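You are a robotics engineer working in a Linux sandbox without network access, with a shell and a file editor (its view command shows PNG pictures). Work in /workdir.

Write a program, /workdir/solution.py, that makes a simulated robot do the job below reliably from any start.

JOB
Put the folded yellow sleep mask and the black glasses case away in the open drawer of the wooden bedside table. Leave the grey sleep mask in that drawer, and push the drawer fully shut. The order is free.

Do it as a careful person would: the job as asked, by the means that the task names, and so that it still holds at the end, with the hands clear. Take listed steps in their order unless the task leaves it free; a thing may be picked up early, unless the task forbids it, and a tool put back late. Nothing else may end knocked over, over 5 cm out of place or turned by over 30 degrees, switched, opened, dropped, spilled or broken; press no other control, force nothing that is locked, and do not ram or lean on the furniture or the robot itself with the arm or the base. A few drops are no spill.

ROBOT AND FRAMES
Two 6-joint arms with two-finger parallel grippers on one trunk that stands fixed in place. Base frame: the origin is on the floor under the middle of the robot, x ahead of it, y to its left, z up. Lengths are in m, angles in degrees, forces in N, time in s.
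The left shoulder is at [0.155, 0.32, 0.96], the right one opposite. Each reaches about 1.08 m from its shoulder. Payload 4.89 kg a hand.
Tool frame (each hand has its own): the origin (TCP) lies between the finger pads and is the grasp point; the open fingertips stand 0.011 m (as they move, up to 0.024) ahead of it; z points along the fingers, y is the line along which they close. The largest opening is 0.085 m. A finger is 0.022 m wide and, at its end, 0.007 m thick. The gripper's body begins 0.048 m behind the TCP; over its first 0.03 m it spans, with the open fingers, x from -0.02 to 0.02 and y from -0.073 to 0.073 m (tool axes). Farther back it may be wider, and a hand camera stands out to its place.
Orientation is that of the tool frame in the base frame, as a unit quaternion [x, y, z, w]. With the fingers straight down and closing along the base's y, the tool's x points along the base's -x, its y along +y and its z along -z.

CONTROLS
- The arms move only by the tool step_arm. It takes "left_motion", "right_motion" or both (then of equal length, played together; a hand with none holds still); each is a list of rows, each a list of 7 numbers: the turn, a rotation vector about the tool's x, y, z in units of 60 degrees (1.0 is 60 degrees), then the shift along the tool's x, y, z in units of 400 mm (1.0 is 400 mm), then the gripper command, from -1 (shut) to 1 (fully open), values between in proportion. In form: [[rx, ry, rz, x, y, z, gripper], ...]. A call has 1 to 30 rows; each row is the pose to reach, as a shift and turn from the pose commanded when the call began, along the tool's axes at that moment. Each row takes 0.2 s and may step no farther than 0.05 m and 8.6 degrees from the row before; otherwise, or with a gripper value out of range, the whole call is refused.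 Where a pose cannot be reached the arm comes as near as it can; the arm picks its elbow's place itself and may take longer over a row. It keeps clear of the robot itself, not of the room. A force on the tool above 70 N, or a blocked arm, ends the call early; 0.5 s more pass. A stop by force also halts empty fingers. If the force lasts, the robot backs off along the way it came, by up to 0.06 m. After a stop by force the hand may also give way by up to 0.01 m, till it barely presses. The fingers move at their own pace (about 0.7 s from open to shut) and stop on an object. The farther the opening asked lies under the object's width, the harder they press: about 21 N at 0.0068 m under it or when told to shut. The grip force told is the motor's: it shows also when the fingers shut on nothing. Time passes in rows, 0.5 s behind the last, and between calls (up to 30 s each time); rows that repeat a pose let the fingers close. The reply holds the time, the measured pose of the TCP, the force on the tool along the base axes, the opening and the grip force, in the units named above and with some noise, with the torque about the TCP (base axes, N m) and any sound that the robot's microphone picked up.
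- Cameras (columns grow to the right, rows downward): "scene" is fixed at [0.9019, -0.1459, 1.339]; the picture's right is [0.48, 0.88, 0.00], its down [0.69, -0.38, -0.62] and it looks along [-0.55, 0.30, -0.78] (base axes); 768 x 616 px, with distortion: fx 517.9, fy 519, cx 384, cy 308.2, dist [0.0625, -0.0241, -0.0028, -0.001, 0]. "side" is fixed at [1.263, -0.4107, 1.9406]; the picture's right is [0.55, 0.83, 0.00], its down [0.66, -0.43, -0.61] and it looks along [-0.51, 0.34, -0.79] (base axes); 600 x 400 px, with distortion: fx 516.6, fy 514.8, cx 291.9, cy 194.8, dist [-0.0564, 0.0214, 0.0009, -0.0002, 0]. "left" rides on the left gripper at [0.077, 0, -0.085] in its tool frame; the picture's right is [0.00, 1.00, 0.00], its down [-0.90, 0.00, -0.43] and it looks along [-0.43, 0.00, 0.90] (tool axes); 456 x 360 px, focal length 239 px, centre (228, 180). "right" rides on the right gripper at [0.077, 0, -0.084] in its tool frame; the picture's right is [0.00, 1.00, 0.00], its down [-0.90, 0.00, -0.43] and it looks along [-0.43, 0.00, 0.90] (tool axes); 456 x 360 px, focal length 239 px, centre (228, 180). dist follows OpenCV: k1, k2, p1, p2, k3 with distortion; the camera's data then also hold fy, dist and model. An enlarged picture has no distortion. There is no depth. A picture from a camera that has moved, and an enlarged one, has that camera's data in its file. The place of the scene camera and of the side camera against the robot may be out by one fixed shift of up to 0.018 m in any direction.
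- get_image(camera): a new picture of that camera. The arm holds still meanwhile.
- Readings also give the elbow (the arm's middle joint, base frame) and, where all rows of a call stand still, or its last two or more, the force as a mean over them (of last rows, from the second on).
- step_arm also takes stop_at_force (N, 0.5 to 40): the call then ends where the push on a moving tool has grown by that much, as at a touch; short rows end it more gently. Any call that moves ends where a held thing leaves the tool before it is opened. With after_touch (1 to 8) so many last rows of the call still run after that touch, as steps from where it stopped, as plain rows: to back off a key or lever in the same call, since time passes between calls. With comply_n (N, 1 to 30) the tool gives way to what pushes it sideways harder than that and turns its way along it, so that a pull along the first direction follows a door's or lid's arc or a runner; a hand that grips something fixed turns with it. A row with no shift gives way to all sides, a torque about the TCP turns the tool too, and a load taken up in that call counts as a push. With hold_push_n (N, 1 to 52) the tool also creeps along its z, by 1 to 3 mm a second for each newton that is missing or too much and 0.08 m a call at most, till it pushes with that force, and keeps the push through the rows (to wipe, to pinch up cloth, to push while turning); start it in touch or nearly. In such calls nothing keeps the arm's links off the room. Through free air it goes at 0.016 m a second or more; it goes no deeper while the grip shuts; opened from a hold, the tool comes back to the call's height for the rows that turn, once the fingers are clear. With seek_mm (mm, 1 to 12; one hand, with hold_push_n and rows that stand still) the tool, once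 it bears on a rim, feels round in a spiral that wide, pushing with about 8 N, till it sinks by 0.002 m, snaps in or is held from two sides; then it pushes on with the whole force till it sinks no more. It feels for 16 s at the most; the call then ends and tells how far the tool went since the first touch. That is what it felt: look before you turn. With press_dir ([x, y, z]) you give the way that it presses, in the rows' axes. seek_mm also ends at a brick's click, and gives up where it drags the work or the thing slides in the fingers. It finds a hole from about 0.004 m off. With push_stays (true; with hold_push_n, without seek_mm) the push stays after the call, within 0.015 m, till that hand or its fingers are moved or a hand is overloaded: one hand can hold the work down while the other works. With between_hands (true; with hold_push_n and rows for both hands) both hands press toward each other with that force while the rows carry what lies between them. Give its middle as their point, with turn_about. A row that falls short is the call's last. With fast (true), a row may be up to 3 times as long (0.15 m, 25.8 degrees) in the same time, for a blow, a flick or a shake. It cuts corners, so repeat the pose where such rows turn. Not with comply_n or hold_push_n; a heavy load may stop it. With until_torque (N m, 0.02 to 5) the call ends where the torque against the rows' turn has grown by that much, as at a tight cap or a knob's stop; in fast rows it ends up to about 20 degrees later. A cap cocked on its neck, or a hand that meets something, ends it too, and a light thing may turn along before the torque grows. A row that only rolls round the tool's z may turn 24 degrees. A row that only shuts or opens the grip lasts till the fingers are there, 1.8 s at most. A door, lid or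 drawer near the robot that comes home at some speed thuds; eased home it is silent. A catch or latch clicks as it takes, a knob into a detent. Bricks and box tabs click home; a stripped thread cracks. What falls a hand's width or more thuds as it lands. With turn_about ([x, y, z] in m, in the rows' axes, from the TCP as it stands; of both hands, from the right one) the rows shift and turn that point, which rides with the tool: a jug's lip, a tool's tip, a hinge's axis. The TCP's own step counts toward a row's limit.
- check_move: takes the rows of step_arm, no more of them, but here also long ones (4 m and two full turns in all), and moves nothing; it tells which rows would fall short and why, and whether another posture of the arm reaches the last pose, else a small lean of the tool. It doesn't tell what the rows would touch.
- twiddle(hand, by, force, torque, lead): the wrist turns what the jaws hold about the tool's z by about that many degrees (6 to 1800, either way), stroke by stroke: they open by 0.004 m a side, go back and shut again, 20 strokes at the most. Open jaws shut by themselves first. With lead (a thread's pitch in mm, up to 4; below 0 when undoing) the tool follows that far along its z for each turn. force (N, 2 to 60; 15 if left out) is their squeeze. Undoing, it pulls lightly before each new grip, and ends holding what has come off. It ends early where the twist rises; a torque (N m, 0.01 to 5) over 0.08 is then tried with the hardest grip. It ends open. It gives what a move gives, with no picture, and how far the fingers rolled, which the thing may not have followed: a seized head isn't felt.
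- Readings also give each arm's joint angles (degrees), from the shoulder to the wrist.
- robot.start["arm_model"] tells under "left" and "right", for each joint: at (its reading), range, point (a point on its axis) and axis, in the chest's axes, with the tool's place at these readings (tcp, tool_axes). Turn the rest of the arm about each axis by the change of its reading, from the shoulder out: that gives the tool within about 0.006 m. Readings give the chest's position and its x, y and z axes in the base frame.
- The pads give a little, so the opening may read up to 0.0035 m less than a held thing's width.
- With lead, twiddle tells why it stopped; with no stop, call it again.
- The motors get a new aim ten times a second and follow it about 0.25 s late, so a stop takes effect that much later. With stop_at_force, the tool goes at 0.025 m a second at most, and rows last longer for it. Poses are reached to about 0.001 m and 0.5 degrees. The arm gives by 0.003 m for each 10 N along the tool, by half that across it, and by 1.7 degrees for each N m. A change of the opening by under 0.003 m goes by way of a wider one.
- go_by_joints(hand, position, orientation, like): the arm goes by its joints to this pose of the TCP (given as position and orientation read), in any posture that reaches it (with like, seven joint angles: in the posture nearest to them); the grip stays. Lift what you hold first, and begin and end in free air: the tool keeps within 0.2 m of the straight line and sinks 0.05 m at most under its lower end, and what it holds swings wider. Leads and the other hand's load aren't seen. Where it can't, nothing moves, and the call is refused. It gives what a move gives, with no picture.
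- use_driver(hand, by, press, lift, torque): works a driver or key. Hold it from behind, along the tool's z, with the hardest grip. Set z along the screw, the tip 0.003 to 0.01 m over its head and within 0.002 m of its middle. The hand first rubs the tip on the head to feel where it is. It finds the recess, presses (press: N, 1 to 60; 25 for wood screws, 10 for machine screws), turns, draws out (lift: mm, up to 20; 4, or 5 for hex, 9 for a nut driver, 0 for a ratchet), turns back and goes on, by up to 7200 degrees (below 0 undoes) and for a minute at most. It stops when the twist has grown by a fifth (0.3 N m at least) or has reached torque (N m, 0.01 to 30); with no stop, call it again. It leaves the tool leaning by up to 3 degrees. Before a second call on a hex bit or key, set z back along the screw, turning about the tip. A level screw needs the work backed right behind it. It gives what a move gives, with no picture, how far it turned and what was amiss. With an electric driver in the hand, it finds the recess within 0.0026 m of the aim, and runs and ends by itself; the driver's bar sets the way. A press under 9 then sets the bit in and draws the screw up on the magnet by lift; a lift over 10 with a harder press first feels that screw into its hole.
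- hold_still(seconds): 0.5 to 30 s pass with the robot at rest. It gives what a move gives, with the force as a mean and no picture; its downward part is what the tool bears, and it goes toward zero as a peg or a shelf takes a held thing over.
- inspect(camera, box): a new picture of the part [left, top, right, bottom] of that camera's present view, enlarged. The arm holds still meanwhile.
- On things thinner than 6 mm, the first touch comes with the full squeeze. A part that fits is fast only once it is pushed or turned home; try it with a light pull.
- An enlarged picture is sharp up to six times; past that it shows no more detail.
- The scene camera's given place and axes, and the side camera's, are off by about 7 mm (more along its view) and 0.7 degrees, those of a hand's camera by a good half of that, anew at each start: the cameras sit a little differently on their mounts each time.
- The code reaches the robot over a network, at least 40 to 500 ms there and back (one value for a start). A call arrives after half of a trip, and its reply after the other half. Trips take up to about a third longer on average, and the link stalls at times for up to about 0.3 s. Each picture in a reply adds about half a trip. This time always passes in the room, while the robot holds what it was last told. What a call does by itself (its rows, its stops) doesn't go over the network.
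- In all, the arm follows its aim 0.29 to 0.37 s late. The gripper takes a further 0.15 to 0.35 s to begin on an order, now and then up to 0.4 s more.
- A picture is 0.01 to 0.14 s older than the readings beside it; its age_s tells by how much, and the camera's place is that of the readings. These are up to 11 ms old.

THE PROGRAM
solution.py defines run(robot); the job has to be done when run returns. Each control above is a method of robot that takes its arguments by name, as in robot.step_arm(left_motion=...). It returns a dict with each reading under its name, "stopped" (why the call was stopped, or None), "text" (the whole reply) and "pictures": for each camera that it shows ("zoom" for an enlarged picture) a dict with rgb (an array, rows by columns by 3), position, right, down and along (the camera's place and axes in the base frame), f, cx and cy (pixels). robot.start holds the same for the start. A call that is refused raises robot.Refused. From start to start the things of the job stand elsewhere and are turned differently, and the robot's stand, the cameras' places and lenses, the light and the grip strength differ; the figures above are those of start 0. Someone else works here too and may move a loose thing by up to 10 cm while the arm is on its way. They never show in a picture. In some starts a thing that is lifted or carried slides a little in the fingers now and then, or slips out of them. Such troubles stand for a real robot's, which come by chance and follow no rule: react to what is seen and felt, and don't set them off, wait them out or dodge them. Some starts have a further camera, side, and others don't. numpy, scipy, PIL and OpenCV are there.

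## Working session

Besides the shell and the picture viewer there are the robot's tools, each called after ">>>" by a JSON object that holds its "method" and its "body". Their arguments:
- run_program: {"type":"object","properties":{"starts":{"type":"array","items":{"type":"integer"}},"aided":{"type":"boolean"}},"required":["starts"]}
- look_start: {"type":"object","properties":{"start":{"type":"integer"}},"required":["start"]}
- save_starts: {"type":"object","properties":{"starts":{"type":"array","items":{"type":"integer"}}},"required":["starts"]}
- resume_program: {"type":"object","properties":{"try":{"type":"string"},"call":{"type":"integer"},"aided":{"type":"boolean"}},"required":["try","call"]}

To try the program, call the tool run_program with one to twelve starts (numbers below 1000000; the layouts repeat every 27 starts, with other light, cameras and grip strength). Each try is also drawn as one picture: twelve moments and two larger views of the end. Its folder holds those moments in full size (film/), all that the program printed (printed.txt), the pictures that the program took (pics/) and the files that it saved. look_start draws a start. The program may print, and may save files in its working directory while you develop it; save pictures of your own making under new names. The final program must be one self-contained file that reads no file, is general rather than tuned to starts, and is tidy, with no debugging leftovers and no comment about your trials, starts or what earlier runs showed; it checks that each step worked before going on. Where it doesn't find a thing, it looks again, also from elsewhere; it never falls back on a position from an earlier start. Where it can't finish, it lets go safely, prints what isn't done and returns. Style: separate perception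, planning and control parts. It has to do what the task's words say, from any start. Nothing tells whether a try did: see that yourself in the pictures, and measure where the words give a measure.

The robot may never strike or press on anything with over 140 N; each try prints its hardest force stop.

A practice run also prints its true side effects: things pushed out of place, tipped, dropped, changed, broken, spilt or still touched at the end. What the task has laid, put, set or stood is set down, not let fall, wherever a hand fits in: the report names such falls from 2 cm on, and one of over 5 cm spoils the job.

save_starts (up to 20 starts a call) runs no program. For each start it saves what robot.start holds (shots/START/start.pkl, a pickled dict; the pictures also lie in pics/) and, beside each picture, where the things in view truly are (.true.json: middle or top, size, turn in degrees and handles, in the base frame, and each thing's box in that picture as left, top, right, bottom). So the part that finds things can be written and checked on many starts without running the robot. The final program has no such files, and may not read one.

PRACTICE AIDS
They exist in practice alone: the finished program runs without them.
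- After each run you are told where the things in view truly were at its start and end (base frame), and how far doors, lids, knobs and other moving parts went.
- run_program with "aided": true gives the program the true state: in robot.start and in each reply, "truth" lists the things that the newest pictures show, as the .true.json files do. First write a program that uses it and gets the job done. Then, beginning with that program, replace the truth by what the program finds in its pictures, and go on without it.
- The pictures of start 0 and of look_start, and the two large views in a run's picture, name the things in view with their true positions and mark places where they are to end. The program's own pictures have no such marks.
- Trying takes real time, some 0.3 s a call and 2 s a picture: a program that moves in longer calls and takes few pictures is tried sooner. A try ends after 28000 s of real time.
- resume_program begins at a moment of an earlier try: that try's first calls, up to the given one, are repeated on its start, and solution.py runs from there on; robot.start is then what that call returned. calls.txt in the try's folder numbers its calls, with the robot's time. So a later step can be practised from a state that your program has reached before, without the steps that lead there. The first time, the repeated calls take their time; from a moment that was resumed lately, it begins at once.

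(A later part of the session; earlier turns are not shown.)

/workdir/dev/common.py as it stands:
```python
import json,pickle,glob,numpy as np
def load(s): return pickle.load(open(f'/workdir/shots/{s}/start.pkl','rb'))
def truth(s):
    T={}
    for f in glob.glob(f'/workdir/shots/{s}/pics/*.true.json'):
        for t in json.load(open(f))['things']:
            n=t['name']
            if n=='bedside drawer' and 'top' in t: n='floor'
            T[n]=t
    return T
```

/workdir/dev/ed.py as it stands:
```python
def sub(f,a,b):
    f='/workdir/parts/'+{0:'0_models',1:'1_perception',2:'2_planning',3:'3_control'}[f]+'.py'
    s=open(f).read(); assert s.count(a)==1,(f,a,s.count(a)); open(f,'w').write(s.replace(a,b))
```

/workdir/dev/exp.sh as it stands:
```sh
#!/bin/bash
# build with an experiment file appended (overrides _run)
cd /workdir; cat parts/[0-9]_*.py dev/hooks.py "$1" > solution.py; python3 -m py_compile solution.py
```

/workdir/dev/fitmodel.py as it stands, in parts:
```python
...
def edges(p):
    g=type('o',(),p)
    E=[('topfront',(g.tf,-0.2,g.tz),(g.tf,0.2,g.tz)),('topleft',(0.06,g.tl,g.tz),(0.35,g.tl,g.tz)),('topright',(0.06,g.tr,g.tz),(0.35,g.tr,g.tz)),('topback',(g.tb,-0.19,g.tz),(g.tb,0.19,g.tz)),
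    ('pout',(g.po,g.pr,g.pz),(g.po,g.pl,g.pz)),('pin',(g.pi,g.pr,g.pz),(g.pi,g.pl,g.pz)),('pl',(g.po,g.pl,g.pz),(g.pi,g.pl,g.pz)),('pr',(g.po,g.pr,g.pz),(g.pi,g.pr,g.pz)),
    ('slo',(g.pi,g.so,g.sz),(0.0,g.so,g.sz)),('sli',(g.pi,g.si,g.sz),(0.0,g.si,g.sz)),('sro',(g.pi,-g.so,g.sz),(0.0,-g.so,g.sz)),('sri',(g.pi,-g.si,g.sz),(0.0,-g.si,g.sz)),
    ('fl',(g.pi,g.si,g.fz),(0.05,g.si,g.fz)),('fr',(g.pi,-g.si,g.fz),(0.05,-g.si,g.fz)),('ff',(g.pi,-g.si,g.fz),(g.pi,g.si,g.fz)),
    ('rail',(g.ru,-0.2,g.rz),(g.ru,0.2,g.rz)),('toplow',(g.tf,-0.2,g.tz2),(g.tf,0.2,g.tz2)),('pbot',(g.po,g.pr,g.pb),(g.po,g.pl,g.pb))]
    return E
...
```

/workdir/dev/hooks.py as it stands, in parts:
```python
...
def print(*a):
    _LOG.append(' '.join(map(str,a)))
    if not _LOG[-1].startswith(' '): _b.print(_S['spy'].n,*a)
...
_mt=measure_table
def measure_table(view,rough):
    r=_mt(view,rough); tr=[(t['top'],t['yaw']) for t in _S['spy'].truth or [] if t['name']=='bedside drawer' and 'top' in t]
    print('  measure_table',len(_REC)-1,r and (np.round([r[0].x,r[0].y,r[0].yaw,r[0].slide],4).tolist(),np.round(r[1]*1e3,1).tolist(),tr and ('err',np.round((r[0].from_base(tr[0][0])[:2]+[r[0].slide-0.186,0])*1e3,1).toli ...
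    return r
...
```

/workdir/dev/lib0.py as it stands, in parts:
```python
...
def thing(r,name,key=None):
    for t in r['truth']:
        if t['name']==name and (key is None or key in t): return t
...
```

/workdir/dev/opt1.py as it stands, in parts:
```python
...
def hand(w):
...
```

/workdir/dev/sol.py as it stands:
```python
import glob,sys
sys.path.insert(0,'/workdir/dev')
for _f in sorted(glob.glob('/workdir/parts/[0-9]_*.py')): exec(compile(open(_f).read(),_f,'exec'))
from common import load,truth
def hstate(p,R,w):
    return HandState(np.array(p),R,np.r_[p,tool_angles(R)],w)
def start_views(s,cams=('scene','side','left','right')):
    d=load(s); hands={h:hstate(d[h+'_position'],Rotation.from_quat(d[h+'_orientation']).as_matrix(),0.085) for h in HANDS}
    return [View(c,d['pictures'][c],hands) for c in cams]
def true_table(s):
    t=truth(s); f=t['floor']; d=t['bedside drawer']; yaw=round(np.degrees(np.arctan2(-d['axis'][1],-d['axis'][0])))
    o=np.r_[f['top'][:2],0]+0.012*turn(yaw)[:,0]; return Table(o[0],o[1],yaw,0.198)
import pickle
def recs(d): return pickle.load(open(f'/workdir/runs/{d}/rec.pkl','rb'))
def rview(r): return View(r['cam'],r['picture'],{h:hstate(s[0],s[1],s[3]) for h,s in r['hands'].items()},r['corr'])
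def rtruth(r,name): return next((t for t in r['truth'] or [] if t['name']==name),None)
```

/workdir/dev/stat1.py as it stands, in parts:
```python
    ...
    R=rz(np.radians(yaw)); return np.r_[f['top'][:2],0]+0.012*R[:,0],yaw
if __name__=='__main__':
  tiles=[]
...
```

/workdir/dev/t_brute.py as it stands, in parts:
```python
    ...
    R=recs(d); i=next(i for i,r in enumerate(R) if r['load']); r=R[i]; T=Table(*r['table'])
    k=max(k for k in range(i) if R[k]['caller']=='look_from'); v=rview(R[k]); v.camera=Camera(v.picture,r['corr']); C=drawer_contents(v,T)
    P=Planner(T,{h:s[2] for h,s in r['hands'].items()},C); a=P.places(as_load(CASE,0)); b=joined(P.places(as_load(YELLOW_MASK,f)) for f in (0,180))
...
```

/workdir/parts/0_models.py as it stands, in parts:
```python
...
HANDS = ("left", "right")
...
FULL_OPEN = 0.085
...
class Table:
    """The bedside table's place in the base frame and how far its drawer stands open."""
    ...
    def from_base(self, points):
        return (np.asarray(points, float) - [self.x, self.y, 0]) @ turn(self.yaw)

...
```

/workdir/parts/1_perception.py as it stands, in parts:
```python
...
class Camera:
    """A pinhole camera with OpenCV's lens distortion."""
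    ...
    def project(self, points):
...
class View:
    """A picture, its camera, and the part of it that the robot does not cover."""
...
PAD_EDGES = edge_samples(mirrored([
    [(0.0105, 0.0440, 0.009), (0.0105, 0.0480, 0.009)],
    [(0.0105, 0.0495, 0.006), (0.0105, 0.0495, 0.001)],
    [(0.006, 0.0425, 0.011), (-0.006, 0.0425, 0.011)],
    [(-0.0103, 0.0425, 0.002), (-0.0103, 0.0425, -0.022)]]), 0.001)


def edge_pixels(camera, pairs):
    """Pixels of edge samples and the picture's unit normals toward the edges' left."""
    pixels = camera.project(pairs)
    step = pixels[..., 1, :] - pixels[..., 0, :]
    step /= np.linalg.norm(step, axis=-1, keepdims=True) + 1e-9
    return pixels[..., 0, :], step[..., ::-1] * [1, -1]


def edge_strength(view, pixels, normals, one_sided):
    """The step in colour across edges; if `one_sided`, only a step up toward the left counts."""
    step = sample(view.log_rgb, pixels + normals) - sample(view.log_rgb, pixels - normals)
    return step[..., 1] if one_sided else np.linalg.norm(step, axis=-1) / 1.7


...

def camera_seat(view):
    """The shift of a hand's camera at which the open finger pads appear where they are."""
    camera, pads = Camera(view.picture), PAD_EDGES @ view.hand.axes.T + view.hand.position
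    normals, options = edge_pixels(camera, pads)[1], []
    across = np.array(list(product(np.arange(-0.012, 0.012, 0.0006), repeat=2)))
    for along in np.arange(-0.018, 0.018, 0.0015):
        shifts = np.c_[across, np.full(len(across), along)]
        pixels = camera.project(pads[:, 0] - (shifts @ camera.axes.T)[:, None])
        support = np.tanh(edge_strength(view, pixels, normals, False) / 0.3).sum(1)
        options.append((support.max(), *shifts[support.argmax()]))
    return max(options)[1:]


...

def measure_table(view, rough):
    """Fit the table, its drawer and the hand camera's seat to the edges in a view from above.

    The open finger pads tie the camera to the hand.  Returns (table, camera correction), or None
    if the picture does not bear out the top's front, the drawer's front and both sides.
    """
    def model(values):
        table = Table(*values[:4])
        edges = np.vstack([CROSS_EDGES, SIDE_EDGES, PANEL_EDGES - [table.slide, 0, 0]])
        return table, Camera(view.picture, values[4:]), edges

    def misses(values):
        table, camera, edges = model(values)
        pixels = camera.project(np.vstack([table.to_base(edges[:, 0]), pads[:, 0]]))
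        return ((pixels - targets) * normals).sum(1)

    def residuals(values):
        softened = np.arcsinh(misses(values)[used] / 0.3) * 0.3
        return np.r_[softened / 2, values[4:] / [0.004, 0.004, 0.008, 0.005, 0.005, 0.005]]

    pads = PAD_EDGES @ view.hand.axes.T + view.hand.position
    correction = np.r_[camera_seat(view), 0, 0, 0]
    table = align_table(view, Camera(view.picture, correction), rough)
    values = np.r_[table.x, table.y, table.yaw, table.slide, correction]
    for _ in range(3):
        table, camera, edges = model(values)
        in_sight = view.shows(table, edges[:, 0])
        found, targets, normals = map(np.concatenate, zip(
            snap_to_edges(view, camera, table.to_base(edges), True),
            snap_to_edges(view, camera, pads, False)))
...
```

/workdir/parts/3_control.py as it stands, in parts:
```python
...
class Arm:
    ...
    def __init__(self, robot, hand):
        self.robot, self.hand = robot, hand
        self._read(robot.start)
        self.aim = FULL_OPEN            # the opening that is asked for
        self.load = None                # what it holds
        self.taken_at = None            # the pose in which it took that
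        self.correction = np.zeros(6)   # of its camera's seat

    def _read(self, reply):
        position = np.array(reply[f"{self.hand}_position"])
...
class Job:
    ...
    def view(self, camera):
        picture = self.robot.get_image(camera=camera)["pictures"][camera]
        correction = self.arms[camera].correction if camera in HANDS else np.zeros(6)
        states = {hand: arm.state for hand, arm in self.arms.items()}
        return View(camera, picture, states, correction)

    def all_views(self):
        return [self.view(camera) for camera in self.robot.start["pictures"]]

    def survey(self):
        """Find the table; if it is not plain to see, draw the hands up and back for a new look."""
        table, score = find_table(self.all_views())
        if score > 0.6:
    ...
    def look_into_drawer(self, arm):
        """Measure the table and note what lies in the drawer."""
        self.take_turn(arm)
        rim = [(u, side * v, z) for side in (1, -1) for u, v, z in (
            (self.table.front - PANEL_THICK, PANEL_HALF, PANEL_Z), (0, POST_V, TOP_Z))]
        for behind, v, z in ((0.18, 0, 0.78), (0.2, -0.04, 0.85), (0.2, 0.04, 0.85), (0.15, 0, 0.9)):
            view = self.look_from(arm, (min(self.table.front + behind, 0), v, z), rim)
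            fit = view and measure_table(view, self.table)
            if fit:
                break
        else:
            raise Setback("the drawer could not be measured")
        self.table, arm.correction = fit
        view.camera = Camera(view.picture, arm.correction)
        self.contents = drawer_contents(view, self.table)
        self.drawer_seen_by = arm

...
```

View /workdir/dev/m1.png

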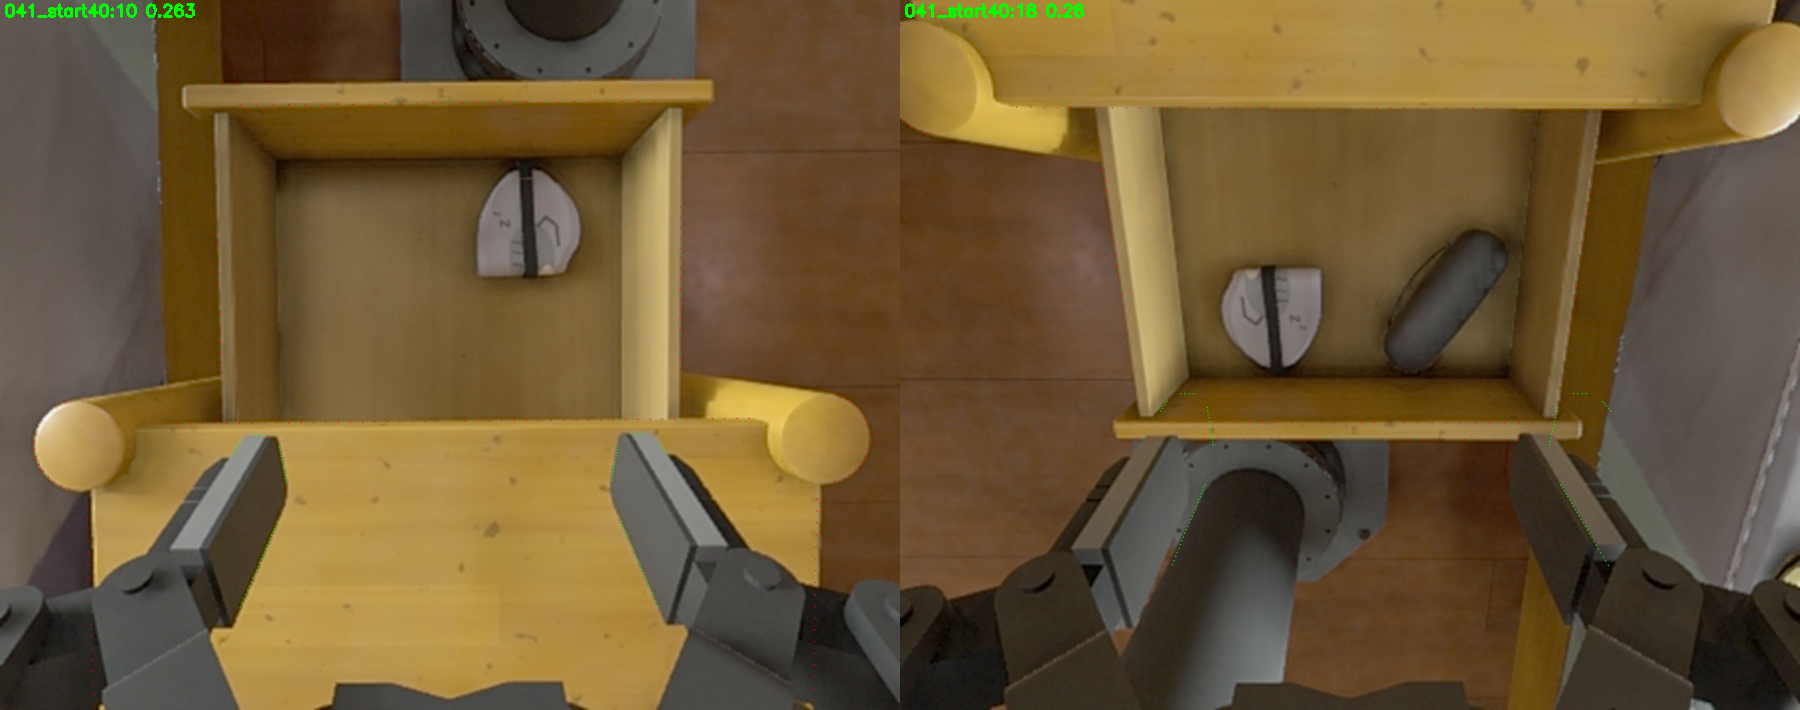

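```bash
cd /workdir; cp -r parts parts_v5; cd dev; cat ed.py; cat > t_votes.py <<'E'
from sol import *
import time,os
from multiprocessing import Pool
SEATS=np.array(list(product(*[np.arange(-0.012, 0.012, 0.0006)]*2,np.arange(-0.018, 0.018, 0.0015))))
def votes(view):
    camera, pads = Camera(view.picture), PAD_EDGES @ view.hand.axes.T + view.hand.position
    normals = edge_pixels(camera, pads)[1]
    out=[]
    for shifts in np.array_split(SEATS,4):
        pixels = camera.project(pads[:, 0] - (shifts @ camera.axes.T)[:, None])
        out.append(np.tanh(edge_strength(view, pixels, normals, False) / 0.3).mean(1))
    return np.concatenate(out)
def job(d):
    cv2.setNumThreads(1)
    R=recs(d); acc={h:0 for h in HANDS}; n={h:0 for h in HANDS}; rows=[]; t0=time.time(); c=0
    for i,r in enumerate(R):
        if r['cam'] not in HANDS: continue
        v=rview(r)
        if v.hand.opening<0.084: continue
        vv=votes(v); c+=1; acc[r['cam']]=acc[r['cam']]+vv; n[r['cam']]+=1
        a=acc[r['cam']]/n[r['cam']]; far=np.linalg.norm((SEATS-SEATS[a.argmax()])[:,:2],axis=1)>0.0035
        if r['caller']=='look_from': rows.append((i,r['cam'],SEATS[vv.argmax()],SEATS[a.argmax()],n[r['cam']],a.max(),a.max()-a[far].max()))
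    out=[]
    for i,h,s,a,k,m,marg in rows:
        f=SEATS[acc[h].argmax()]
        out.append((d,i,h[0],k,np.abs(s-f)[:2].max()*1e3,np.abs(a-f)[:2].max()*1e3,m,marg))
    return out,(time.time()-t0)/c
if __name__=='__main__':
    ds=[os.path.basename(x) for pat in sys.argv[1:] for x in sorted(glob.glob('/workdir/runs/'+pat)) if os.path.exists(x+'/rec.pkl')]
    with Pool(4) as p: res=p.map(job,ds)
    rows=[r for o,_ in res for r in o]
    print(len(rows),'per view',np.mean([t for _,t in res]))
    for r in rows:
        if r[4]>1.5 or r[5]>1.5 or r[7]<0.08: print('%s %d %s n=%d single %.1f pooled %.1f  top %.2f margin %.2f'%r)
    print(np.percentile([r[7] for r in rows],[0,1,5,50]))
E
nproc; time python3 t_votes.py '039_*' '040_*' '041_*' '03[0-8]_*'
```

```text
def sub(f,a,b):
    f='/workdir/parts/'+{0:'0_models',1:'1_perception',2:'2_planning',3:'3_control'}[f]+'.py'
    s=open(f).read(); assert s.count(a)==1,(f,a,s.count(a)); open(f,'w').write(s.replace(a,b))
2multiprocessing.pool.RemoteTraceback: 
"""
Traceback (most recent call last):
  File "/workdir/dev/t_votes.py", line 27, in job
    return out,(time.time()-t0)/c
               ~~~~~~~~~~~~~~~~^~
ZeroDivisionError: float division by zero
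"""

The above exception was the direct cause of the following exception:

Traceback (most recent call last):
  File "/workdir/dev/t_votes.py", line 30, in <module>
    with Pool(4) as p: res=p.map(job,ds)
                           ~~~~~^^^^^^^^
ZeroDivisionError: float division by zero

real	3m6.787s
user	4m17.989s
sys	1m26.688s
```

```bash
cd /workdir/dev; sed -i 's#(time.time()-t0)/c#(time.time()-t0)/max(c,1)#; s/Pool(4)/Pool(2)/' t_votes.py; time python3 t_votes.py '039_*' '040_*' '041_*' '03[0-8]_*'
```

```text
125 per view 0.6147086996569904
039_start28 5 r n=3 single 3.6 pooled 0.0  top 0.73 margin 0.24
041_start35 17 l n=7 single 2.4 pooled 0.0  top 0.81 margin 0.25
041_start40 18 l n=8 single 10.8 pooled 0.0  top 0.82 margin 0.27
[0.17147386 0.19788066 0.21502072 0.27984697]
real	2m53.961s
user	4m52.123s
sys	0m49.320s
```

```bash
cd /workdir/dev; python3 - <<'E'
from ed import sub
sub(1,'''def camera_seat(view):
    """The shift of a hand's camera at which the open finger pads appear where they are."""
    camera, pads = Camera(view.picture), PAD_EDGES @ view.hand.axes.T + view.hand.position
    normals, options = edge_pixels(camera, pads)[1], []
    across = np.array(list(product(np.arange(-0.012, 0.012, 0.0006), repeat=2)))
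    for along in np.arange(-0.018, 0.018, 0.0015):
        shifts = np.c_[across, np.full(len(across), along)]
        pixels = camera.project(pads[:, 0] - (shifts @ camera.axes.T)[:, None])
        support = np.tanh(edge_strength(view, pixels, normals, False) / 0.3).sum(1)
        options.append((support.max(), *shifts[support.argmax()]))
    return max(options)[1:]
''','''def seat_votes(view):
    """For each of the SEAT_SHIFTS of a hand's camera, how well the open pads then lie on edges."""
    camera, pads = Camera(view.picture), PAD_EDGES @ view.hand.axes.T + view.hand.position
    normals, votes = edge_pixels(camera, pads)[1], []
    for shifts in np.array_split(SEAT_SHIFTS, 24):
        pixels = camera.project(pads[:, 0] - (shifts @ camera.axes.T)[:, None])
        votes.append(np.tanh(edge_strength(view, pixels, normals, False) / 0.3).mean(1))
    return np.concatenate(votes)
''')
sub(1,'''    [(-0.0103, 0.0425, 0.002), (-0.0103, 0.0425, -0.022)]]), 0.001)
''','''    [(-0.0103, 0.0425, 0.002), (-0.0103, 0.0425, -0.022)]]), 0.001)
SEAT_SHIFTS = np.array(list(product(*[np.arange(-0.012, 0.012, 0.0006)] * 2,
                                    np.arange(-0.018, 0.018, 0.0015))))
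''')
sub(1,'''def measure_table(view, rough):
    """Fit the table, its drawer and the hand camera's seat to the edges in a view from above.

    The open finger pads tie the camera to the hand.  Returns (table, camera correction), or None
    if the picture does not bear out the top's front, the drawer's front and both sides.
    """''','''def measure_table(view, rough, seat_shift):
    """Fit the table, its drawer and the hand camera's seat to the edges in a view from above.

    The open finger pads tie the camera to the hand.  Returns (table, camera correction), or None
    if the picture does not bear out the top's front, the drawer's front and both sides.
    """''')
sub(1,"correction = np.r_[camera_seat(view), 0, 0, 0]","correction = np.r_[seat_shift, 0, 0, 0]")
sub(3,'''        self.correction = np.zeros(6)   # of its camera's seat
''','''        self.correction = np.zeros(6)   # of its camera's seat
        self.seat_votes = np.zeros(len(SEAT_SHIFTS))    # summed over all views of its open pads
''')
sub(3,'''        correction = self.arms[camera].correction if camera in HANDS else np.zeros(6)
        states = {hand: arm.state for hand, arm in self.arms.items()}
        return View(camera, picture, states, correction)
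''','''        states = {hand: arm.state for hand, arm in self.arms.items()}
        if camera not in HANDS:
            return View(camera, picture, states)
        arm = self.arms[camera]
        view = View(camera, picture, states, arm.correction)
        if arm.opening > FULL_OPEN - 0.002:
            arm.seat_votes += seat_votes(view)
        return view
''')
sub(3,"fit = view and measure_table(view, self.table)","fit = view and measure_table(view, self.table, SEAT_SHIFTS[arm.seat_votes.argmax()])")
s=open('hooks.py').read().replace("def measure_table(view,rough):\n    r=_mt(view,rough);","def measure_table(view,rough,seat):\n    r=_mt(view,rough,seat);");open('hooks.py','w').write(s)
E
cat > t_mt2.py <<'E'
from sol import *
for d in sys.argv[1:]:
    R=recs(d); acc={h:0 for h in HANDS}
    for i,r in enumerate(R):
        if r['cam'] not in HANDS: continue
        v=rview(r)
        if v.hand.opening<0.083: continue
        acc[r['cam']]=acc[r['cam']]+seat_votes(v)
        if r['caller']=='look_from':
            seat=SEAT_SHIFTS[acc[r['cam']].argmax()]; f=measure_table(v,Table(*r['table']),seat); tr=rtruth(r,'bedside drawer')
            print(d,i,r['cam'][0],np.round(seat*1e3,1),f and (np.round(f[1]*1e3,1).tolist(),round(f[0].slide,4),np.round((f[0].from_base(tr['top'])[:2]+[f[0].slide-0.186,0])*1e3,1).tolist()))
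E
python3 t_mt2.py 041_start40 041_start35 039_start28 041_start51
```

```text
041_start40 4 r [ 2.4 -1.2  0. ] ([2.5, -1.3, 1.2, -1.4, -0.2, -1.8], np.float64(0.1973), [2.3, 1.5])
041_start40 5 r [ 2.4 -1.2  0. ] ([2.2, -1.2, 0.4, -1.0, -0.0, -1.5], np.float64(0.2603), [2.5, 0.5])
041_start40 10 l [-0.  -0.  -1.5] ([-0.0, 0.2, -1.1, -1.4, 0.9, 1.4], np.float64(0.2625), [1.6, 0.5])
041_start40 18 l [-0.  -0.  -1.5] ([-0.1, -0.3, -2.5, -0.5, 1.3, 1.5], np.float64(0.2614), [-2.8, -0.8])
041_start40 30 l [-0.  -0.  -1.5] ([-0.0, 0.3, -1.3, -1.6, 1.7, 1.8], np.float64(0.2619), [1.4, -0.0])
041_start35 4 r [1.8 4.8 4.5] ([1.8, 4.5, 4.2, -1.5, -0.8, 0.2], np.float64(0.1974), [0.6, -1.1])
041_start35 5 r [1.8 4.8 4.5] ([1.4, 4.8, 4.3, -1.6, -0.2, 0.7], np.float64(0.2603), [0.5, -1.1])
041_start35 10 l [0.6 3.  3. ] ([0.9, 3.2, 3.3, -0.9, 1.6, 2.7], np.float64(0.2617), [-0.9, 0.7])
041_start35 17 l [0.6 3.  3. ] ([0.6, 2.9, 2.2, -0.6, 1.4, 1.7], np.float64(0.2626), [1.2, -1.7])
041_start35 28 l [0.6 3.  3. ] ([0.7, 3.4, 3.1, -0.9, 1.8, 2.4], np.float64(0.2615), [-1.2, 0.7])
039_start28 4 r [2.4 0.6 1.5] ([2.7, 0.9, 1.2, -1.0, -1.2, -2.3], np.float64(0.1989), [-1.2, 3.1])
039_start28 5 r [2.4 0.6 1.5] None
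039_start28 6 r [2.4 0.6 1.5] ([2.9, 0.4, 1.5, -0.5, -2.4, -2.2], np.float64(0.2598), [0.2, -1.1])
039_start28 11 l [ 1.2  1.2 -3. ] ([1.2, 1.2, -2.1, -0.8, 1.0, 1.0], np.float64(0.2581), [-0.5, 1.9])
039_start28 17 l [ 1.2  1.2 -3. ] ([1.5, 1.2, -1.9, -0.7, 1.0, 0.9], np.float64(0.258), [-1.0, 1.6])
039_start28 25 l [ 1.2  1.2 -3. ] ([1.4, 1.2, -2.0, -0.6, 1.3, 1.7], np.float64(0.2579), [-0.5, 1.6])
041_start51 4 r [ 1.8 -1.8 -1.5] ([1.0, -2.4, -0.3, -0.8, 2.4, 0.5], np.float64(0.1972), [-0.5, -3.3])
041_start51 5 r [ 1.8 -1.8 -1.5] ([1.5, -1.7, -0.9, 0.9, 2.0, 2.1], np.float64(0.2605), [-0.7, 4.7])
041_start51 10 l [-4.8 -1.8  0. ] ([-4.3, -1.5, -0.2, -0.2, -3.2, -2.1], np.float64(0.2597), [-0.7, -1.1])
041_start51 17 l [-4.8 -1.8  0. ] ([-4.7, -2.0, -0.5, 0.0, -1.2, -0.3], np.float64(0.2601), [-0.7, 3.8])
041_start51 28 l [-4.8 -1.8  0. ] ([-4.1, -1.6, -0.6, -0.0, -2.7, -0.7], np.float64(0.2601), [-0.1, -1.4])
```

```bash
cd /workdir; grep -h "left the" runs/*/log.txt runs/*/printed.txt 2>/dev/null | cut -c1-330 | sort | uniq | head -20; ls runs/041_start40; grep -c . runs/041_start40/calls.txt; for d in runs/04[01]_*; do ls $d/pics | grep -c side; done | tr '\n' ' '; grep -h "in hand" runs/039_*/log.txt runs/04[01]_*/log.txt | head -120 | cut -c1-70 | paste - - - 
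```

```text
   [27] 244.8 l n=27 {'hold': 4} T=[-0.3333, -0.3689, 0.5053] w=0.0725 F=[1.2, 0.2, 1.8] stopped in row 6 (left hand): the held thing left the tool; the commanded pose is now the measured one 
   [28] 247.0 l n=24 {'hold': 4} T=[-0.3335, -0.3688, 0.5077] w=0.0645 F=[0.2, 1.4, 7.2] stopped in row 5 (left hand): the held thing left the tool; the commanded pose is now the measured one 
   [48] 141.8 l n=27 {'hold': 4} T=[-0.3333, -0.3737, 0.5093] w=0.0806 F=[0.2, 0.1, -0.3] stopped in row 6 (left hand): the held thing left the tool; the comman 
   [61] 219.4 l n=24 {'hold': 4} T=[-0.3317, -0.376, 0.5204] w=0.0168 g=3.2 F=[-0.7, -0.3, 1.9] stopped in row 20 (left hand): the held thing left the tool; the commanded pose is now the measured one 
   [63] 174.9 l n=27 {'hold': 4} T=[-0.336, -0.3761, 0.5101] w=0.0775 F=[0.1, -0.8, 0.7] stopped in row 6 (left hand): the held thing left the tool; the comman 
   [64] 177.6 r n=24 {'hold': 4} T=[-0.3229, -0.378, 0.5127] w=0.0665 g=0.6 F=[-0.5, 0.3, 1.9] stopped in row 8 (right hand): the held thing left the tool; the commanded pose is now the measured one 
   [64] 182.1 l n=24 {'hold': 4} T=[-0.3216, -0.3806, 0.5134] w=0.0610 g=0.9 F=[0.1, 0.3, 2.8] stopped in row 9 (left hand): the held thing left the tool; the commanded pose is now the measured one 
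   [64] 222.7 l n=27 {'hold': 4} T=[-0.3296, -0.3836, 0.5098] w=0.0809 F=[0.2, 0.0, 1.0] stopped in row 6 (left hand): the held thing left the tool; the commanded pose is now the measured one 
   [65] 226.2 l n=26 {'hold': 4} T=[-0.3296, -0.3843, 0.5133] w=0.0673 F=[-0.9, 0.7, 1.1] stopped in row 8 (left hand): the held thing left the tool; the commanded pose is now the measured one 
   [65] 317.2 l n=22 {'hold': 4} T=[-0.3278, -0.3833, 0.5115] w=0.0703 F=[0.1, -0.4, 2.6] stopped in row 7 (left hand): the held thing left the tool; the commanded pose is now the measured one 
   [71] 217.7 l n=27 {'hold': 4} T=[-0.3263, -0.3785, 0.5111] w=0.0762 F=[-0.8, 0.8, 0.6] stopped in row 7 (left hand): the held thing left the tool; the commanded pose is now the measured one 
   [78] 207.2 l n=27 {'hold': 4} T=[-0.3335, -0.3754, 0.5115] w=0.0759 F=[-0.5, -0.4, 0.7] stopped in row 7 (left hand): the held thing left the tool; the comman 
left t 24.8 p [0.6134, 0.4096, 0.4962] err [ -6.    1.9 -13.6] F [-0.7, -0.4, 5.5] w 0.0351 36.9 q [-12.9, 66.8, 0.0, 106.4, 173.4, 90.1, 43.9] stop stopped in row 4 (left hand): the held thing left the tool; the commanded pose is now the measured one
calls.txt
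film
film.png
log.txt
pics
printed.txt
rec.pkl
solution.py
93
8 8 8 8 8 10 8 8 8 8 10 8 8 8 8 10 8 10   in hand 14 ([4.6, -4.4, 7.4], np.float64(-0.7), 1)	  in hand 15 ([3.7, -4.2, 7.6], np.float64(-0.8), 1)	  in hand 16 ([4.1, -4.8, 6.9], np.float64(-0.9), 1)
  in hand 25 ([-16.9, -0.1, 11.2], False, None)	  in hand 26 ([-16.4, 1.7, 10.6], False, None)	  in hand 27 ([-16.6, 1.5, 9.1], False, None)
  in hand 17 ([5.3, 4.7, 7.9], np.float64(-2.7), 14)	  in hand 18 ([5.2, 5.0, 7.5], np.float64(-2.9), 14)	  in hand 19 ([5.5, 4.5, 7.8], np.float64(-3.4), 14)
  in hand 29 ([-17.9, 0.7, 10.1], False, None)	  in hand 30 ([-17.9, 1.9, 10.4], False, None)	  in hand 31 ([-18.0, 2.2, 9.1], False, None)
  in hand 14 ([2.4, -3.8, 8.4], np.float64(-0.7), 1)	  in hand 15 ([2.2, -4.6, 7.8], np.float64(-0.1), 1)	  in hand 16 ([2.2, -4.1, 7.8], np.float64(-0.6), 1)
  in hand 25 ([-19.0, -0.0, 10.4], False, None)	  in hand 26 ([-18.4, 2.0, 11.4], False, None)	  in hand 27 ([-18.2, 2.3, 9.1], False, None)
  in hand 16 ([0.5, -4.4, 8.1], np.float64(-1.0), 0)	  in hand 17 ([0.6, -3.9, 7.5], np.float64(-1.6), 4)	  in hand 18 ([0.3, -4.0, 6.3], np.float64(-1.3), 8)
  in hand 27 ([-19.0, 0.3, 12.1], False, None)	  in hand 28 ([-17.1, -1.6, 12.3], False, None)	  in hand 29 ([-17.1, -1.5, 11.2], False, None)
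  in hand 15 ([1.4, 4.8, 6.8], np.float64(1.3), 1)	  in hand 16 ([1.9, 4.2, 6.8], np.float64(0.9), 1)	  in hand 17 ([1.2, 4.5, 6.8], np.float64(0.9), 1)
  in hand 26 ([-18.5, -0.7, 10.2], False, None)	  in hand 27 ([-16.7, 1.7, 10.5], False, None)	  in hand 28 ([-16.8, 2.1, 9.3], False, None)
  in hand 14 ([4.1, 4.3, 8.5], np.float64(-1.8), 1)	  in hand 15 ([3.4, 4.0, 8.3], np.float64(-1.8), 1)	  in hand 16 ([3.5, 3.7, 8.1], np.float64(-2.3), 1)
  in hand 26 ([-18.2, -0.6, 10.0], False, None)	  in hand 27 ([-18.5, -0.5, 8.0], False, None)	  in hand 36 ([12.0, -0.7, 9.6], False, None)
  in hand 37 ([11.1, -1.0, 9.7], False, None)	  in hand 38 ([11.3, -1.9, 8.9], False, None)	  in hand 16 ([4.6, -4.4, 7.3], np.float64(-0.4), 0)
  in hand 17 ([5.1, -4.5, 6.9], np.float64(-0.9), 0)	  in hand 18 ([4.9, -4.8, 6.4], np.float64(-0.9), 0)	  in hand 27 ([-19.8, -0.5, 11.2], False, None)
  in hand 28 ([-16.4, 2.0, 12.2], False, None)	  in hand 29 ([-16.0, 2.1, 10.2], False, None)	  in hand 14 ([2.3, -4.3, 8.5], np.float64(-1.1), 1)
  in hand 15 ([2.3, -4.7, 8.2], np.float64(-1.1), 1)	  in hand 16 ([2.8, -4.4, 8.6], np.float64(-0.7), 3)	  in hand 25 ([-18.9, -1.1, 11.1], False, None)
  in hand 26 ([-19.1, 1.8, 11.4], False, None)	  in hand 27 ([-18.6, 2.2, 10.5], False, None)	  in hand 14 ([4.6, -4.5, 6.7], np.float64(0.8), 1)
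  in hand 15 ([4.2, -4.4, 6.9], np.float64(0.9), 1)	  in hand 16 ([4.4, -4.8, 6.3], np.float64(1.4), 0)	  in hand 25 ([-19.7, -0.1, 10.0], False, None)
  in hand 26 ([-18.7, 3.5, 9.9], False, None)	  in hand 27 ([-18.5, 2.6, 9.0], False, None)	  in hand 14 ([2.5, 4.2, 10.5], np.float64(3.1), 9)
  in hand 15 ([4.4, 3.5, 7.5], np.float64(0.8), 13)	  in hand 16 ([5.0, 3.0, 5.3], np.float64(1.1), 16)	  in hand 25 ([-17.6, -0.4, 10.8], False, None)
  in hand 26 ([-16.9, 2.3, 11.7], False, None)	  in hand 27 ([-17.4, 2.8, 10.3], False, None)	  in hand 19 ([4.7, 4.3, 7.0], np.float64(0.1), 1)
  in hand 20 ([4.8, 4.2, 6.2], np.float64(0.4), 1)	  in hand 21 ([4.8, 4.5, 6.5], np.float64(0.9), 1)	  in hand 30 ([-18.9, -0.4, 10.2], False, None)
  in hand 31 ([-18.1, 2.3, 10.5], False, None)	  in hand 32 ([-18.9, 2.3, 9.1], False, None)	  in hand 14 ([1.6, 4.7, 7.4], np.float64(1.3), 1)
  in hand 15 ([2.3, 4.4, 7.0], np.float64(0.9), 0)	  in hand 16 ([1.4, 4.8, 7.2], np.float64(1.4), 1)	  in hand 25 ([-18.9, -0.3, 10.4], False, None)
  in hand 26 ([-18.4, 3.5, 10.8], False, None)	  in hand 27 ([-18.8, 2.5, 8.6], False, None)	  in hand 14 ([1.1, 4.2, 5.7], np.float64(-0.0), 1)
  in hand 15 ([0.9, 4.2, 6.4], np.float64(-0.5), 1)	  in hand 16 ([1.0, 4.6, 5.9], np.float64(-0.5), 1)	  in hand 25 ([-18.0, 1.5, 12.1], False, None)
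  in hand 26 ([-16.7, 5.2, 13.3], False, None)	  in hand 27 ([-16.5, 4.0, 11.7], False, None)	  in hand 15 ([2.4, 5.0, 5.9], np.float64(1.6), 1)
  in hand 16 ([3.1, 4.6, 5.8], np.float64(1.6), 1)	  in hand 17 ([3.2, 4.2, 5.9], np.float64(1.1), 1)	  in hand 27 ([-5.5, 2.0, 13.4], False, None)
  in hand 28 ([-3.8, 3.3, 15.4], False, None)	  in hand 29 ([-3.6, 3.1, 13.3], False, None)	  in hand 14 ([1.6, 4.4, 7.7], np.float64(-0.4), 1)
  in hand 15 ([1.3, 4.3, 8.5], np.float64(-1.1), 2)	  in hand 16 ([1.4, 4.9, 9.2], np.float64(-1.1), 2)	  in hand 25 ([-18.1, -0.6, 10.3], False, None)
  in hand 26 ([-18.0, 3.1, 10.7], False, None)	  in hand 27 ([-18.1, 3.2, 9.5], False, None)	  in hand 14 ([6.7, 3.7, 9.1], np.float64(-1.5), 7)
  in hand 22 ([2.1, 4.6, 6.1], np.float64(-1.4), 1)	  in hand 23 ([1.7, 4.3, 7.6], np.float64(-1.0), 4)	  in hand 24 ([1.1, 4.3, 7.5], np.float64(-1.1), 3)
  in hand 33 ([-17.0, -0.5, 10.7], False, None)	  in hand 34 ([-14.1, 1.7, 10.9], False, None)	  in hand 35 ([-14.4, 2.9, 9.5], False, None)
  in hand 14 ([2.9, 4.3, 7.8], np.float64(-0.3), 1)	  in hand 15 ([2.6, 4.0, 7.7], np.float64(-0.9), 1)	  in hand 16 ([2.6, 4.9, 7.1], np.float64(-1.1), 1)
  in hand 25 ([-18.9, -1.3, 11.3], False, None)	  in hand 26 ([-18.9, 1.1, 12.0], False, None)	  in hand 27 ([-18.6, 2.4, 10.3], False, None)
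  in hand 14 ([4.2, -4.8, 7.3], np.float64(-0.8), 1)	  in hand 22 ([1.8, -4.9, 6.9], np.float64(0.4), 1)	  in hand 23 ([1.4, -5.0, 6.7], np.float64(0.4), 1)
  in hand 24 ([1.2, -4.5, 6.4], np.float64(0.0), 1)	  in hand 33 ([-16.4, 0.5, 10.8], False, None)	  in hand 34 ([-14.6, -0.3, 10.3], False, None)
  in hand 35 ([-14.8, 0.1, 9.2], False, None)		
```

```bash
cd /workdir; ls shots | sort -n | tr '\n' ' '; cat > dev/x_drop.py <<'E'

# ---- experiment: injected drops ----
_SCEN={ 'A':('glasses case',lambda p:p[2]>0.535),
        'B':('glasses case',lambda p:p[0]<-0.1),
        'C':('glasses case',lambda p:p[0]<0.0),
        'D':('yellow sleep mask',lambda p:p[2]>0.545),
        'E':('yellow sleep mask',lambda p:p[1]>-0.07),
        'F':('yellow sleep mask',lambda p:p[1]>-0.2),
        'G':(None,None)}
_KEYS=@KEYS@
class _Dropper:
    def __init__(s,r):
        s._r=r; s.Refused=r.Refused; s.start=dict(r.start); s.done=False
        s.key=_KEYS[round(float(r.start['pictures']['scene']['f']),1)]; s.name,s.when=_SCEN[s.key]
        if s.key in 'GAD': s.start['pictures']={k:v for k,v in r.start['pictures'].items() if k!='side'}
        _b.print('scenario',s.key)
    def __getattr__(s,k): return getattr(s._r,k)
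    def step_arm(s,**kw):
        h='left' if 'left_motion' in kw else 'right'; job=_S['job']; arm=job.arms[h]; rows=kw[h+'_motion']
        if not s.done and arm.load and arm.load.thing.name==s.name:
            P=job.table.from_base(arm.state.position+0.4*np.array(rows)[:,3:6]@arm.state.axes.T)
            hit=[i for i,p in enumerate(P) if s.when(p)]
            if hit:
                s.done=True; k=hit[0]; g=rows[k][6]
                s._r.step_arm(**{h+'_motion':rows[:k+1]})
                s._r.step_arm(**{h+'_motion':[[0]*6+[1]]*5})
                r=s._r.step_arm(**{h+'_motion':[[0]*6+[g]]*6})
                r['stopped']='stopped in row 1: the held thing left the tool'; return r
        return s._r.step_arm(**kw)
_run0=run
def run(robot): _run0(_Dropper(robot))
E
cat > dev/mk_drop.py <<'E'
import sys,pickle
keys={}
for a in sys.argv[1:]:
    s,k=a.split(':'); f=pickle.load(open(f'/workdir/shots/{s}/start.pkl','rb'))['pictures']['scene']['f']; assert round(float(f),1) not in keys; keys[round(float(f),1)]=k
open('/workdir/dev/x_tmp.py','w').write(open('/workdir/dev/x_drop.py').read().replace('@KEYS@',repr(keys)))
E
python3 dev/mk_drop.py 1:A 2:B 3:C 4:D 5:E 7:F 6:G && dev/exp.sh dev/x_tmp.py
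```

```text
0 1 2 3 4 5 6 7 8 9 10 11 12 13 14 15 16 17 18 19 20 21 22 23 24 25 26 27 28 29 30 31 32 33 34 35 36 37 38 39 
```

>>> {"method": "run_program", "body": {"starts": [1,2,3,4,5,7,6], "aided": true}}

```text
start 1: the program ran to its end; ended at 348 s after 102 calls; force stops 0; side effects: none; picture: runs/042_start1/film.png
truly, at the start (base frame, m): yellow sleep mask middle [0.506, -0.24, 0.498]; bedside drawer top [0.476, 0.258, 0.307], turned -45.0 degrees; glasses case middle [0.69, 0.259, 0.493], turned -161.0 degrees; bedside drawer middle [0.458, 0.24, 0.338], slid to 0.198 (shut 0.0, open 0.27)
truly, at the end (base frame, m): yellow sleep mask middle [0.635, 0.402, 0.315]; glasses case middle [0.629, 0.292, 0.327], turned 9.0 degrees; bedside drawer middle [0.598, 0.38, 0.338], slid to 0.0 (shut 0.0, open 0.27); grey sleep mask middle [0.499, 0.387, 0.315]
truly, parts that move: bedside drawer slides from 0 (shut) to 270 (open) mm: 198 at the start, -0 to 260.5 on the way, 0 at the end
scenario A
32 Setback: the glasses case slipped out of the fingers.
sounds []
100 cpu 118 s

start 2: the program ran to its end; ended at 283 s after 82 calls; force stops 0; side effects: glasses case was dropped, not set down; glasses case was let fall 21 cm into its place; picture: runs/042_start2/film.png
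truly, at the start (base frame, m): yellow sleep mask middle [0.541, -0.205, 0.498]; bedside drawer top [0.511, 0.294, 0.307], turned -45.0 degrees; glasses case middle [0.618, 0.473, 0.493], turned -137.0 degrees; bedside drawer middle [0.493, 0.276, 0.338], slid to 0.198 (shut 0.0, open 0.27)
truly, at the end (base frame, m): yellow sleep mask middle [0.67, 0.433, 0.315]; glasses case middle [0.688, 0.312, 0.327], turned 49.0 degrees; bedside drawer middle [0.633, 0.416, 0.338], slid to 0.0 (shut 0.0, open 0.27); grey sleep mask middle [0.534, 0.423, 0.315]
truly, parts that move: bedside drawer slides from 0 (shut) to 270 (open) mm: 198 at the start, -0 to 260.9 on the way, 0 at the end
scenario B
39 Setback: the glasses case slipped out of the fingers.
sounds []
80 cpu 98 s

start 3: the program ran to its end; ended at 282 s after 81 calls; force stops 0; side effects: glasses case was dropped, not set down; glasses case was let fall 21 cm into its place; picture: runs/042_start3/film.png
truly, at the start (base frame, m): yellow sleep mask middle [0.506, -0.169, 0.498]; bedside drawer top [0.476, 0.329, 0.307], turned -45.0 degrees; glasses case middle [0.691, 0.504, 0.493], turned 121.0 degrees; bedside drawer middle [0.458, 0.311, 0.338], slid to 0.198 (shut 0.0, open 0.27); grey sleep mask middle [0.359, 0.318, 0.315]
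truly, at the end (base frame, m): yellow sleep mask middle [0.631, 0.322, 0.315]; glasses case middle [0.602, 0.468, 0.327], turned -78.0 degrees; bedside drawer middle [0.598, 0.451, 0.338], slid to 0.0 (shut 0.0, open 0.27); grey sleep mask middle [0.499, 0.458, 0.315]
truly, parts that move: bedside drawer slides from 0 (shut) to 270 (open) mm: 198 at the start, -0 to 263.4 on the way, 0 at the end
scenario C
39 Setback: the glasses case slipped out of the fingers.
sounds []
79 cpu 98 s

start 4: the program ran to its end; ended at 434 s after 120 calls; force stops 0; side effects: none; picture: runs/042_start4/film.png
truly, at the start (base frame, m): yellow sleep mask middle [0.576, -0.311, 0.498]; bedside drawer top [0.547, 0.188, 0.307], turned -45.0 degrees; glasses case middle [0.661, 0.197, 0.493], turned -67.0 degrees; bedside drawer middle [0.529, 0.17, 0.338], slid to 0.198 (shut 0.0, open 0.27)
truly, at the end (base frame, m): yellow sleep mask middle [0.699, 0.327, 0.315]; glasses case middle [0.702, 0.226, 0.327], turned 8.0 degrees; bedside drawer middle [0.669, 0.31, 0.338], slid to -0.0 (shut 0.0, open 0.27); grey sleep mask middle [0.57, 0.316, 0.315]; small chest of drawers middle [-0.035, 1.16, 0.863], turned -45.0 degrees
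truly, parts that move: bedside drawer slides from 0 (shut) to 270 (open) mm: 198 at the start, -0 to 260.9 on the way, -0 at the end
scenario D
76 Setback: the yellow sleep mask slipped out of the fingers.
sounds []
118 cpu 142 s

start 5: the program ran to its end; ended at 1762 s after 398 calls; force stops 0; side effects: the machine was left at fault (strap fault mask yellow); picture: runs/042_start5/film.png
truly, at the start (base frame, m): yellow sleep mask middle [0.506, -0.169, 0.498]; bedside drawer top [0.476, 0.329, 0.307], turned -45.0 degrees; glasses case middle [0.614, 0.41, 0.493], turned -123.0 degrees; bedside drawer middle [0.458, 0.311, 0.338], slid to 0.198 (shut 0.0, open 0.27)
truly, at the end (base frame, m): yellow sleep mask middle [0.397, 0.236, 0.327]; bedside drawer top [0.431, 0.284, 0.307], turned -45.0 degrees; glasses case middle [0.446, 0.181, 0.327], turned 8.0 degrees; bedside drawer middle [0.413, 0.266, 0.338], slid to 0.2613 (shut 0.0, open 0.27)
truly, parts that move: bedside drawer slides from 0 (shut) to 270 (open) mm: 198 at the start, 198 to 261.3 on the way, 261.3 at the end
scenario E
67 Setback: the yellow sleep mask slipped out of the fingers.
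99 Setback: the yellow sleep mask was not found.
128 Setback: the yellow sleep mask was not found.
158 Setback: the yellow sleep mask was not found.
187 Setback: the yellow sleep mask was not found.
217 Setback: the yellow sleep mask was not found.
246 Setback: the yellow sleep mask was not found.
276 Setback: the yellow sleep mask was not found.
305 Setback: the yellow sleep mask was not found.
335 Setback: the yellow sleep mask was not found.
364 Setback: the yellow sleep mask was not found.
394 Setback: the yellow sleep mask was not found.
396 Not done: the yellow sleep mask is not in the drawer.
396 Not done: the drawer is not shut.
sounds []
396 cpu 885 s

start 7: the program ran to its end; ended at 1772 s after 399 calls; force stops 0; side effects: the machine was left at fault (strap fault mask yellow); picture: runs/042_start7/film.png
truly, at the start (base frame, m): yellow sleep mask middle [0.506, -0.169, 0.498]; bedside drawer top [0.476, 0.329, 0.307], turned -45.0 degrees; glasses case middle [0.516, 0.611, 0.493], turned -12.0 degrees; bedside drawer middle [0.458, 0.311, 0.338], slid to 0.198 (shut 0.0, open 0.27)
truly, at the end (base frame, m): yellow sleep mask middle [0.455, 0.114, 0.332]; bedside drawer top [0.429, 0.282, 0.307], turned -45.0 degrees; glasses case middle [0.447, 0.171, 0.327], turned -172.0 degrees; bedside drawer middle [0.411, 0.264, 0.338], slid to 0.2648 (shut 0.0, open 0.27)
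truly, parts that move: bedside drawer slides from 0 (shut) to 270 (open) mm: 198 at the start, 198 to 264.8 on the way, 264.8 at the end
scenario F
66 Setback: the yellow sleep mask slipped out of the fingers.
98 Setback: the yellow sleep mask was not found.
127 Setback: the yellow sleep mask was not found.
157 Setback: the yellow sleep mask was not found.
188 Setback: the yellow sleep mask was not found.
218 Setback: the yellow sleep mask was not found.
247 Setback: the yellow sleep mask was not found.
277 Setback: the yellow sleep mask was not found.
306 Setback: the yellow sleep mask was not found.
336 Setback: the yellow sleep mask was not found.
365 Setback: the yellow sleep mask was not found.
395 Setback: the yellow sleep mask was not found.
397 Not done: the yellow sleep mask is not in the drawer.
397 Not done: the drawer is not shut.
sounds []
397 cpu 875 s

start 6: the program ran to its end; ended at 313 s after 98 calls; force stops 0; side effects: none; picture: runs/042_start6/film.png
truly, at the start (base frame, m): yellow sleep mask middle [0.338, -0.277, 0.498]; bedside drawer top [0.67, 0.096, 0.307], turned -90.0 degrees; glasses case middle [0.882, -0.01, 0.493], turned -123.0 degrees; bedside drawer middle [0.644, 0.096, 0.338], slid to 0.198 (shut 0.0, open 0.27)
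truly, at the end (base frame, m): yellow sleep mask middle [0.873, 0.088, 0.315]; glasses case middle [0.808, 0.011, 0.327], turned -37.0 degrees; bedside drawer middle [0.842, 0.096, 0.338], slid to 0.0 (shut 0.0, open 0.27); grey sleep mask middle [0.776, 0.171, 0.315]
truly, parts that move: bedside drawer slides from 0 (shut) to 270 (open) mm: 198 at the start, -0 to 261.5 on the way, 0 at the end
scenario G
sounds []
98 cpu 104 s
```

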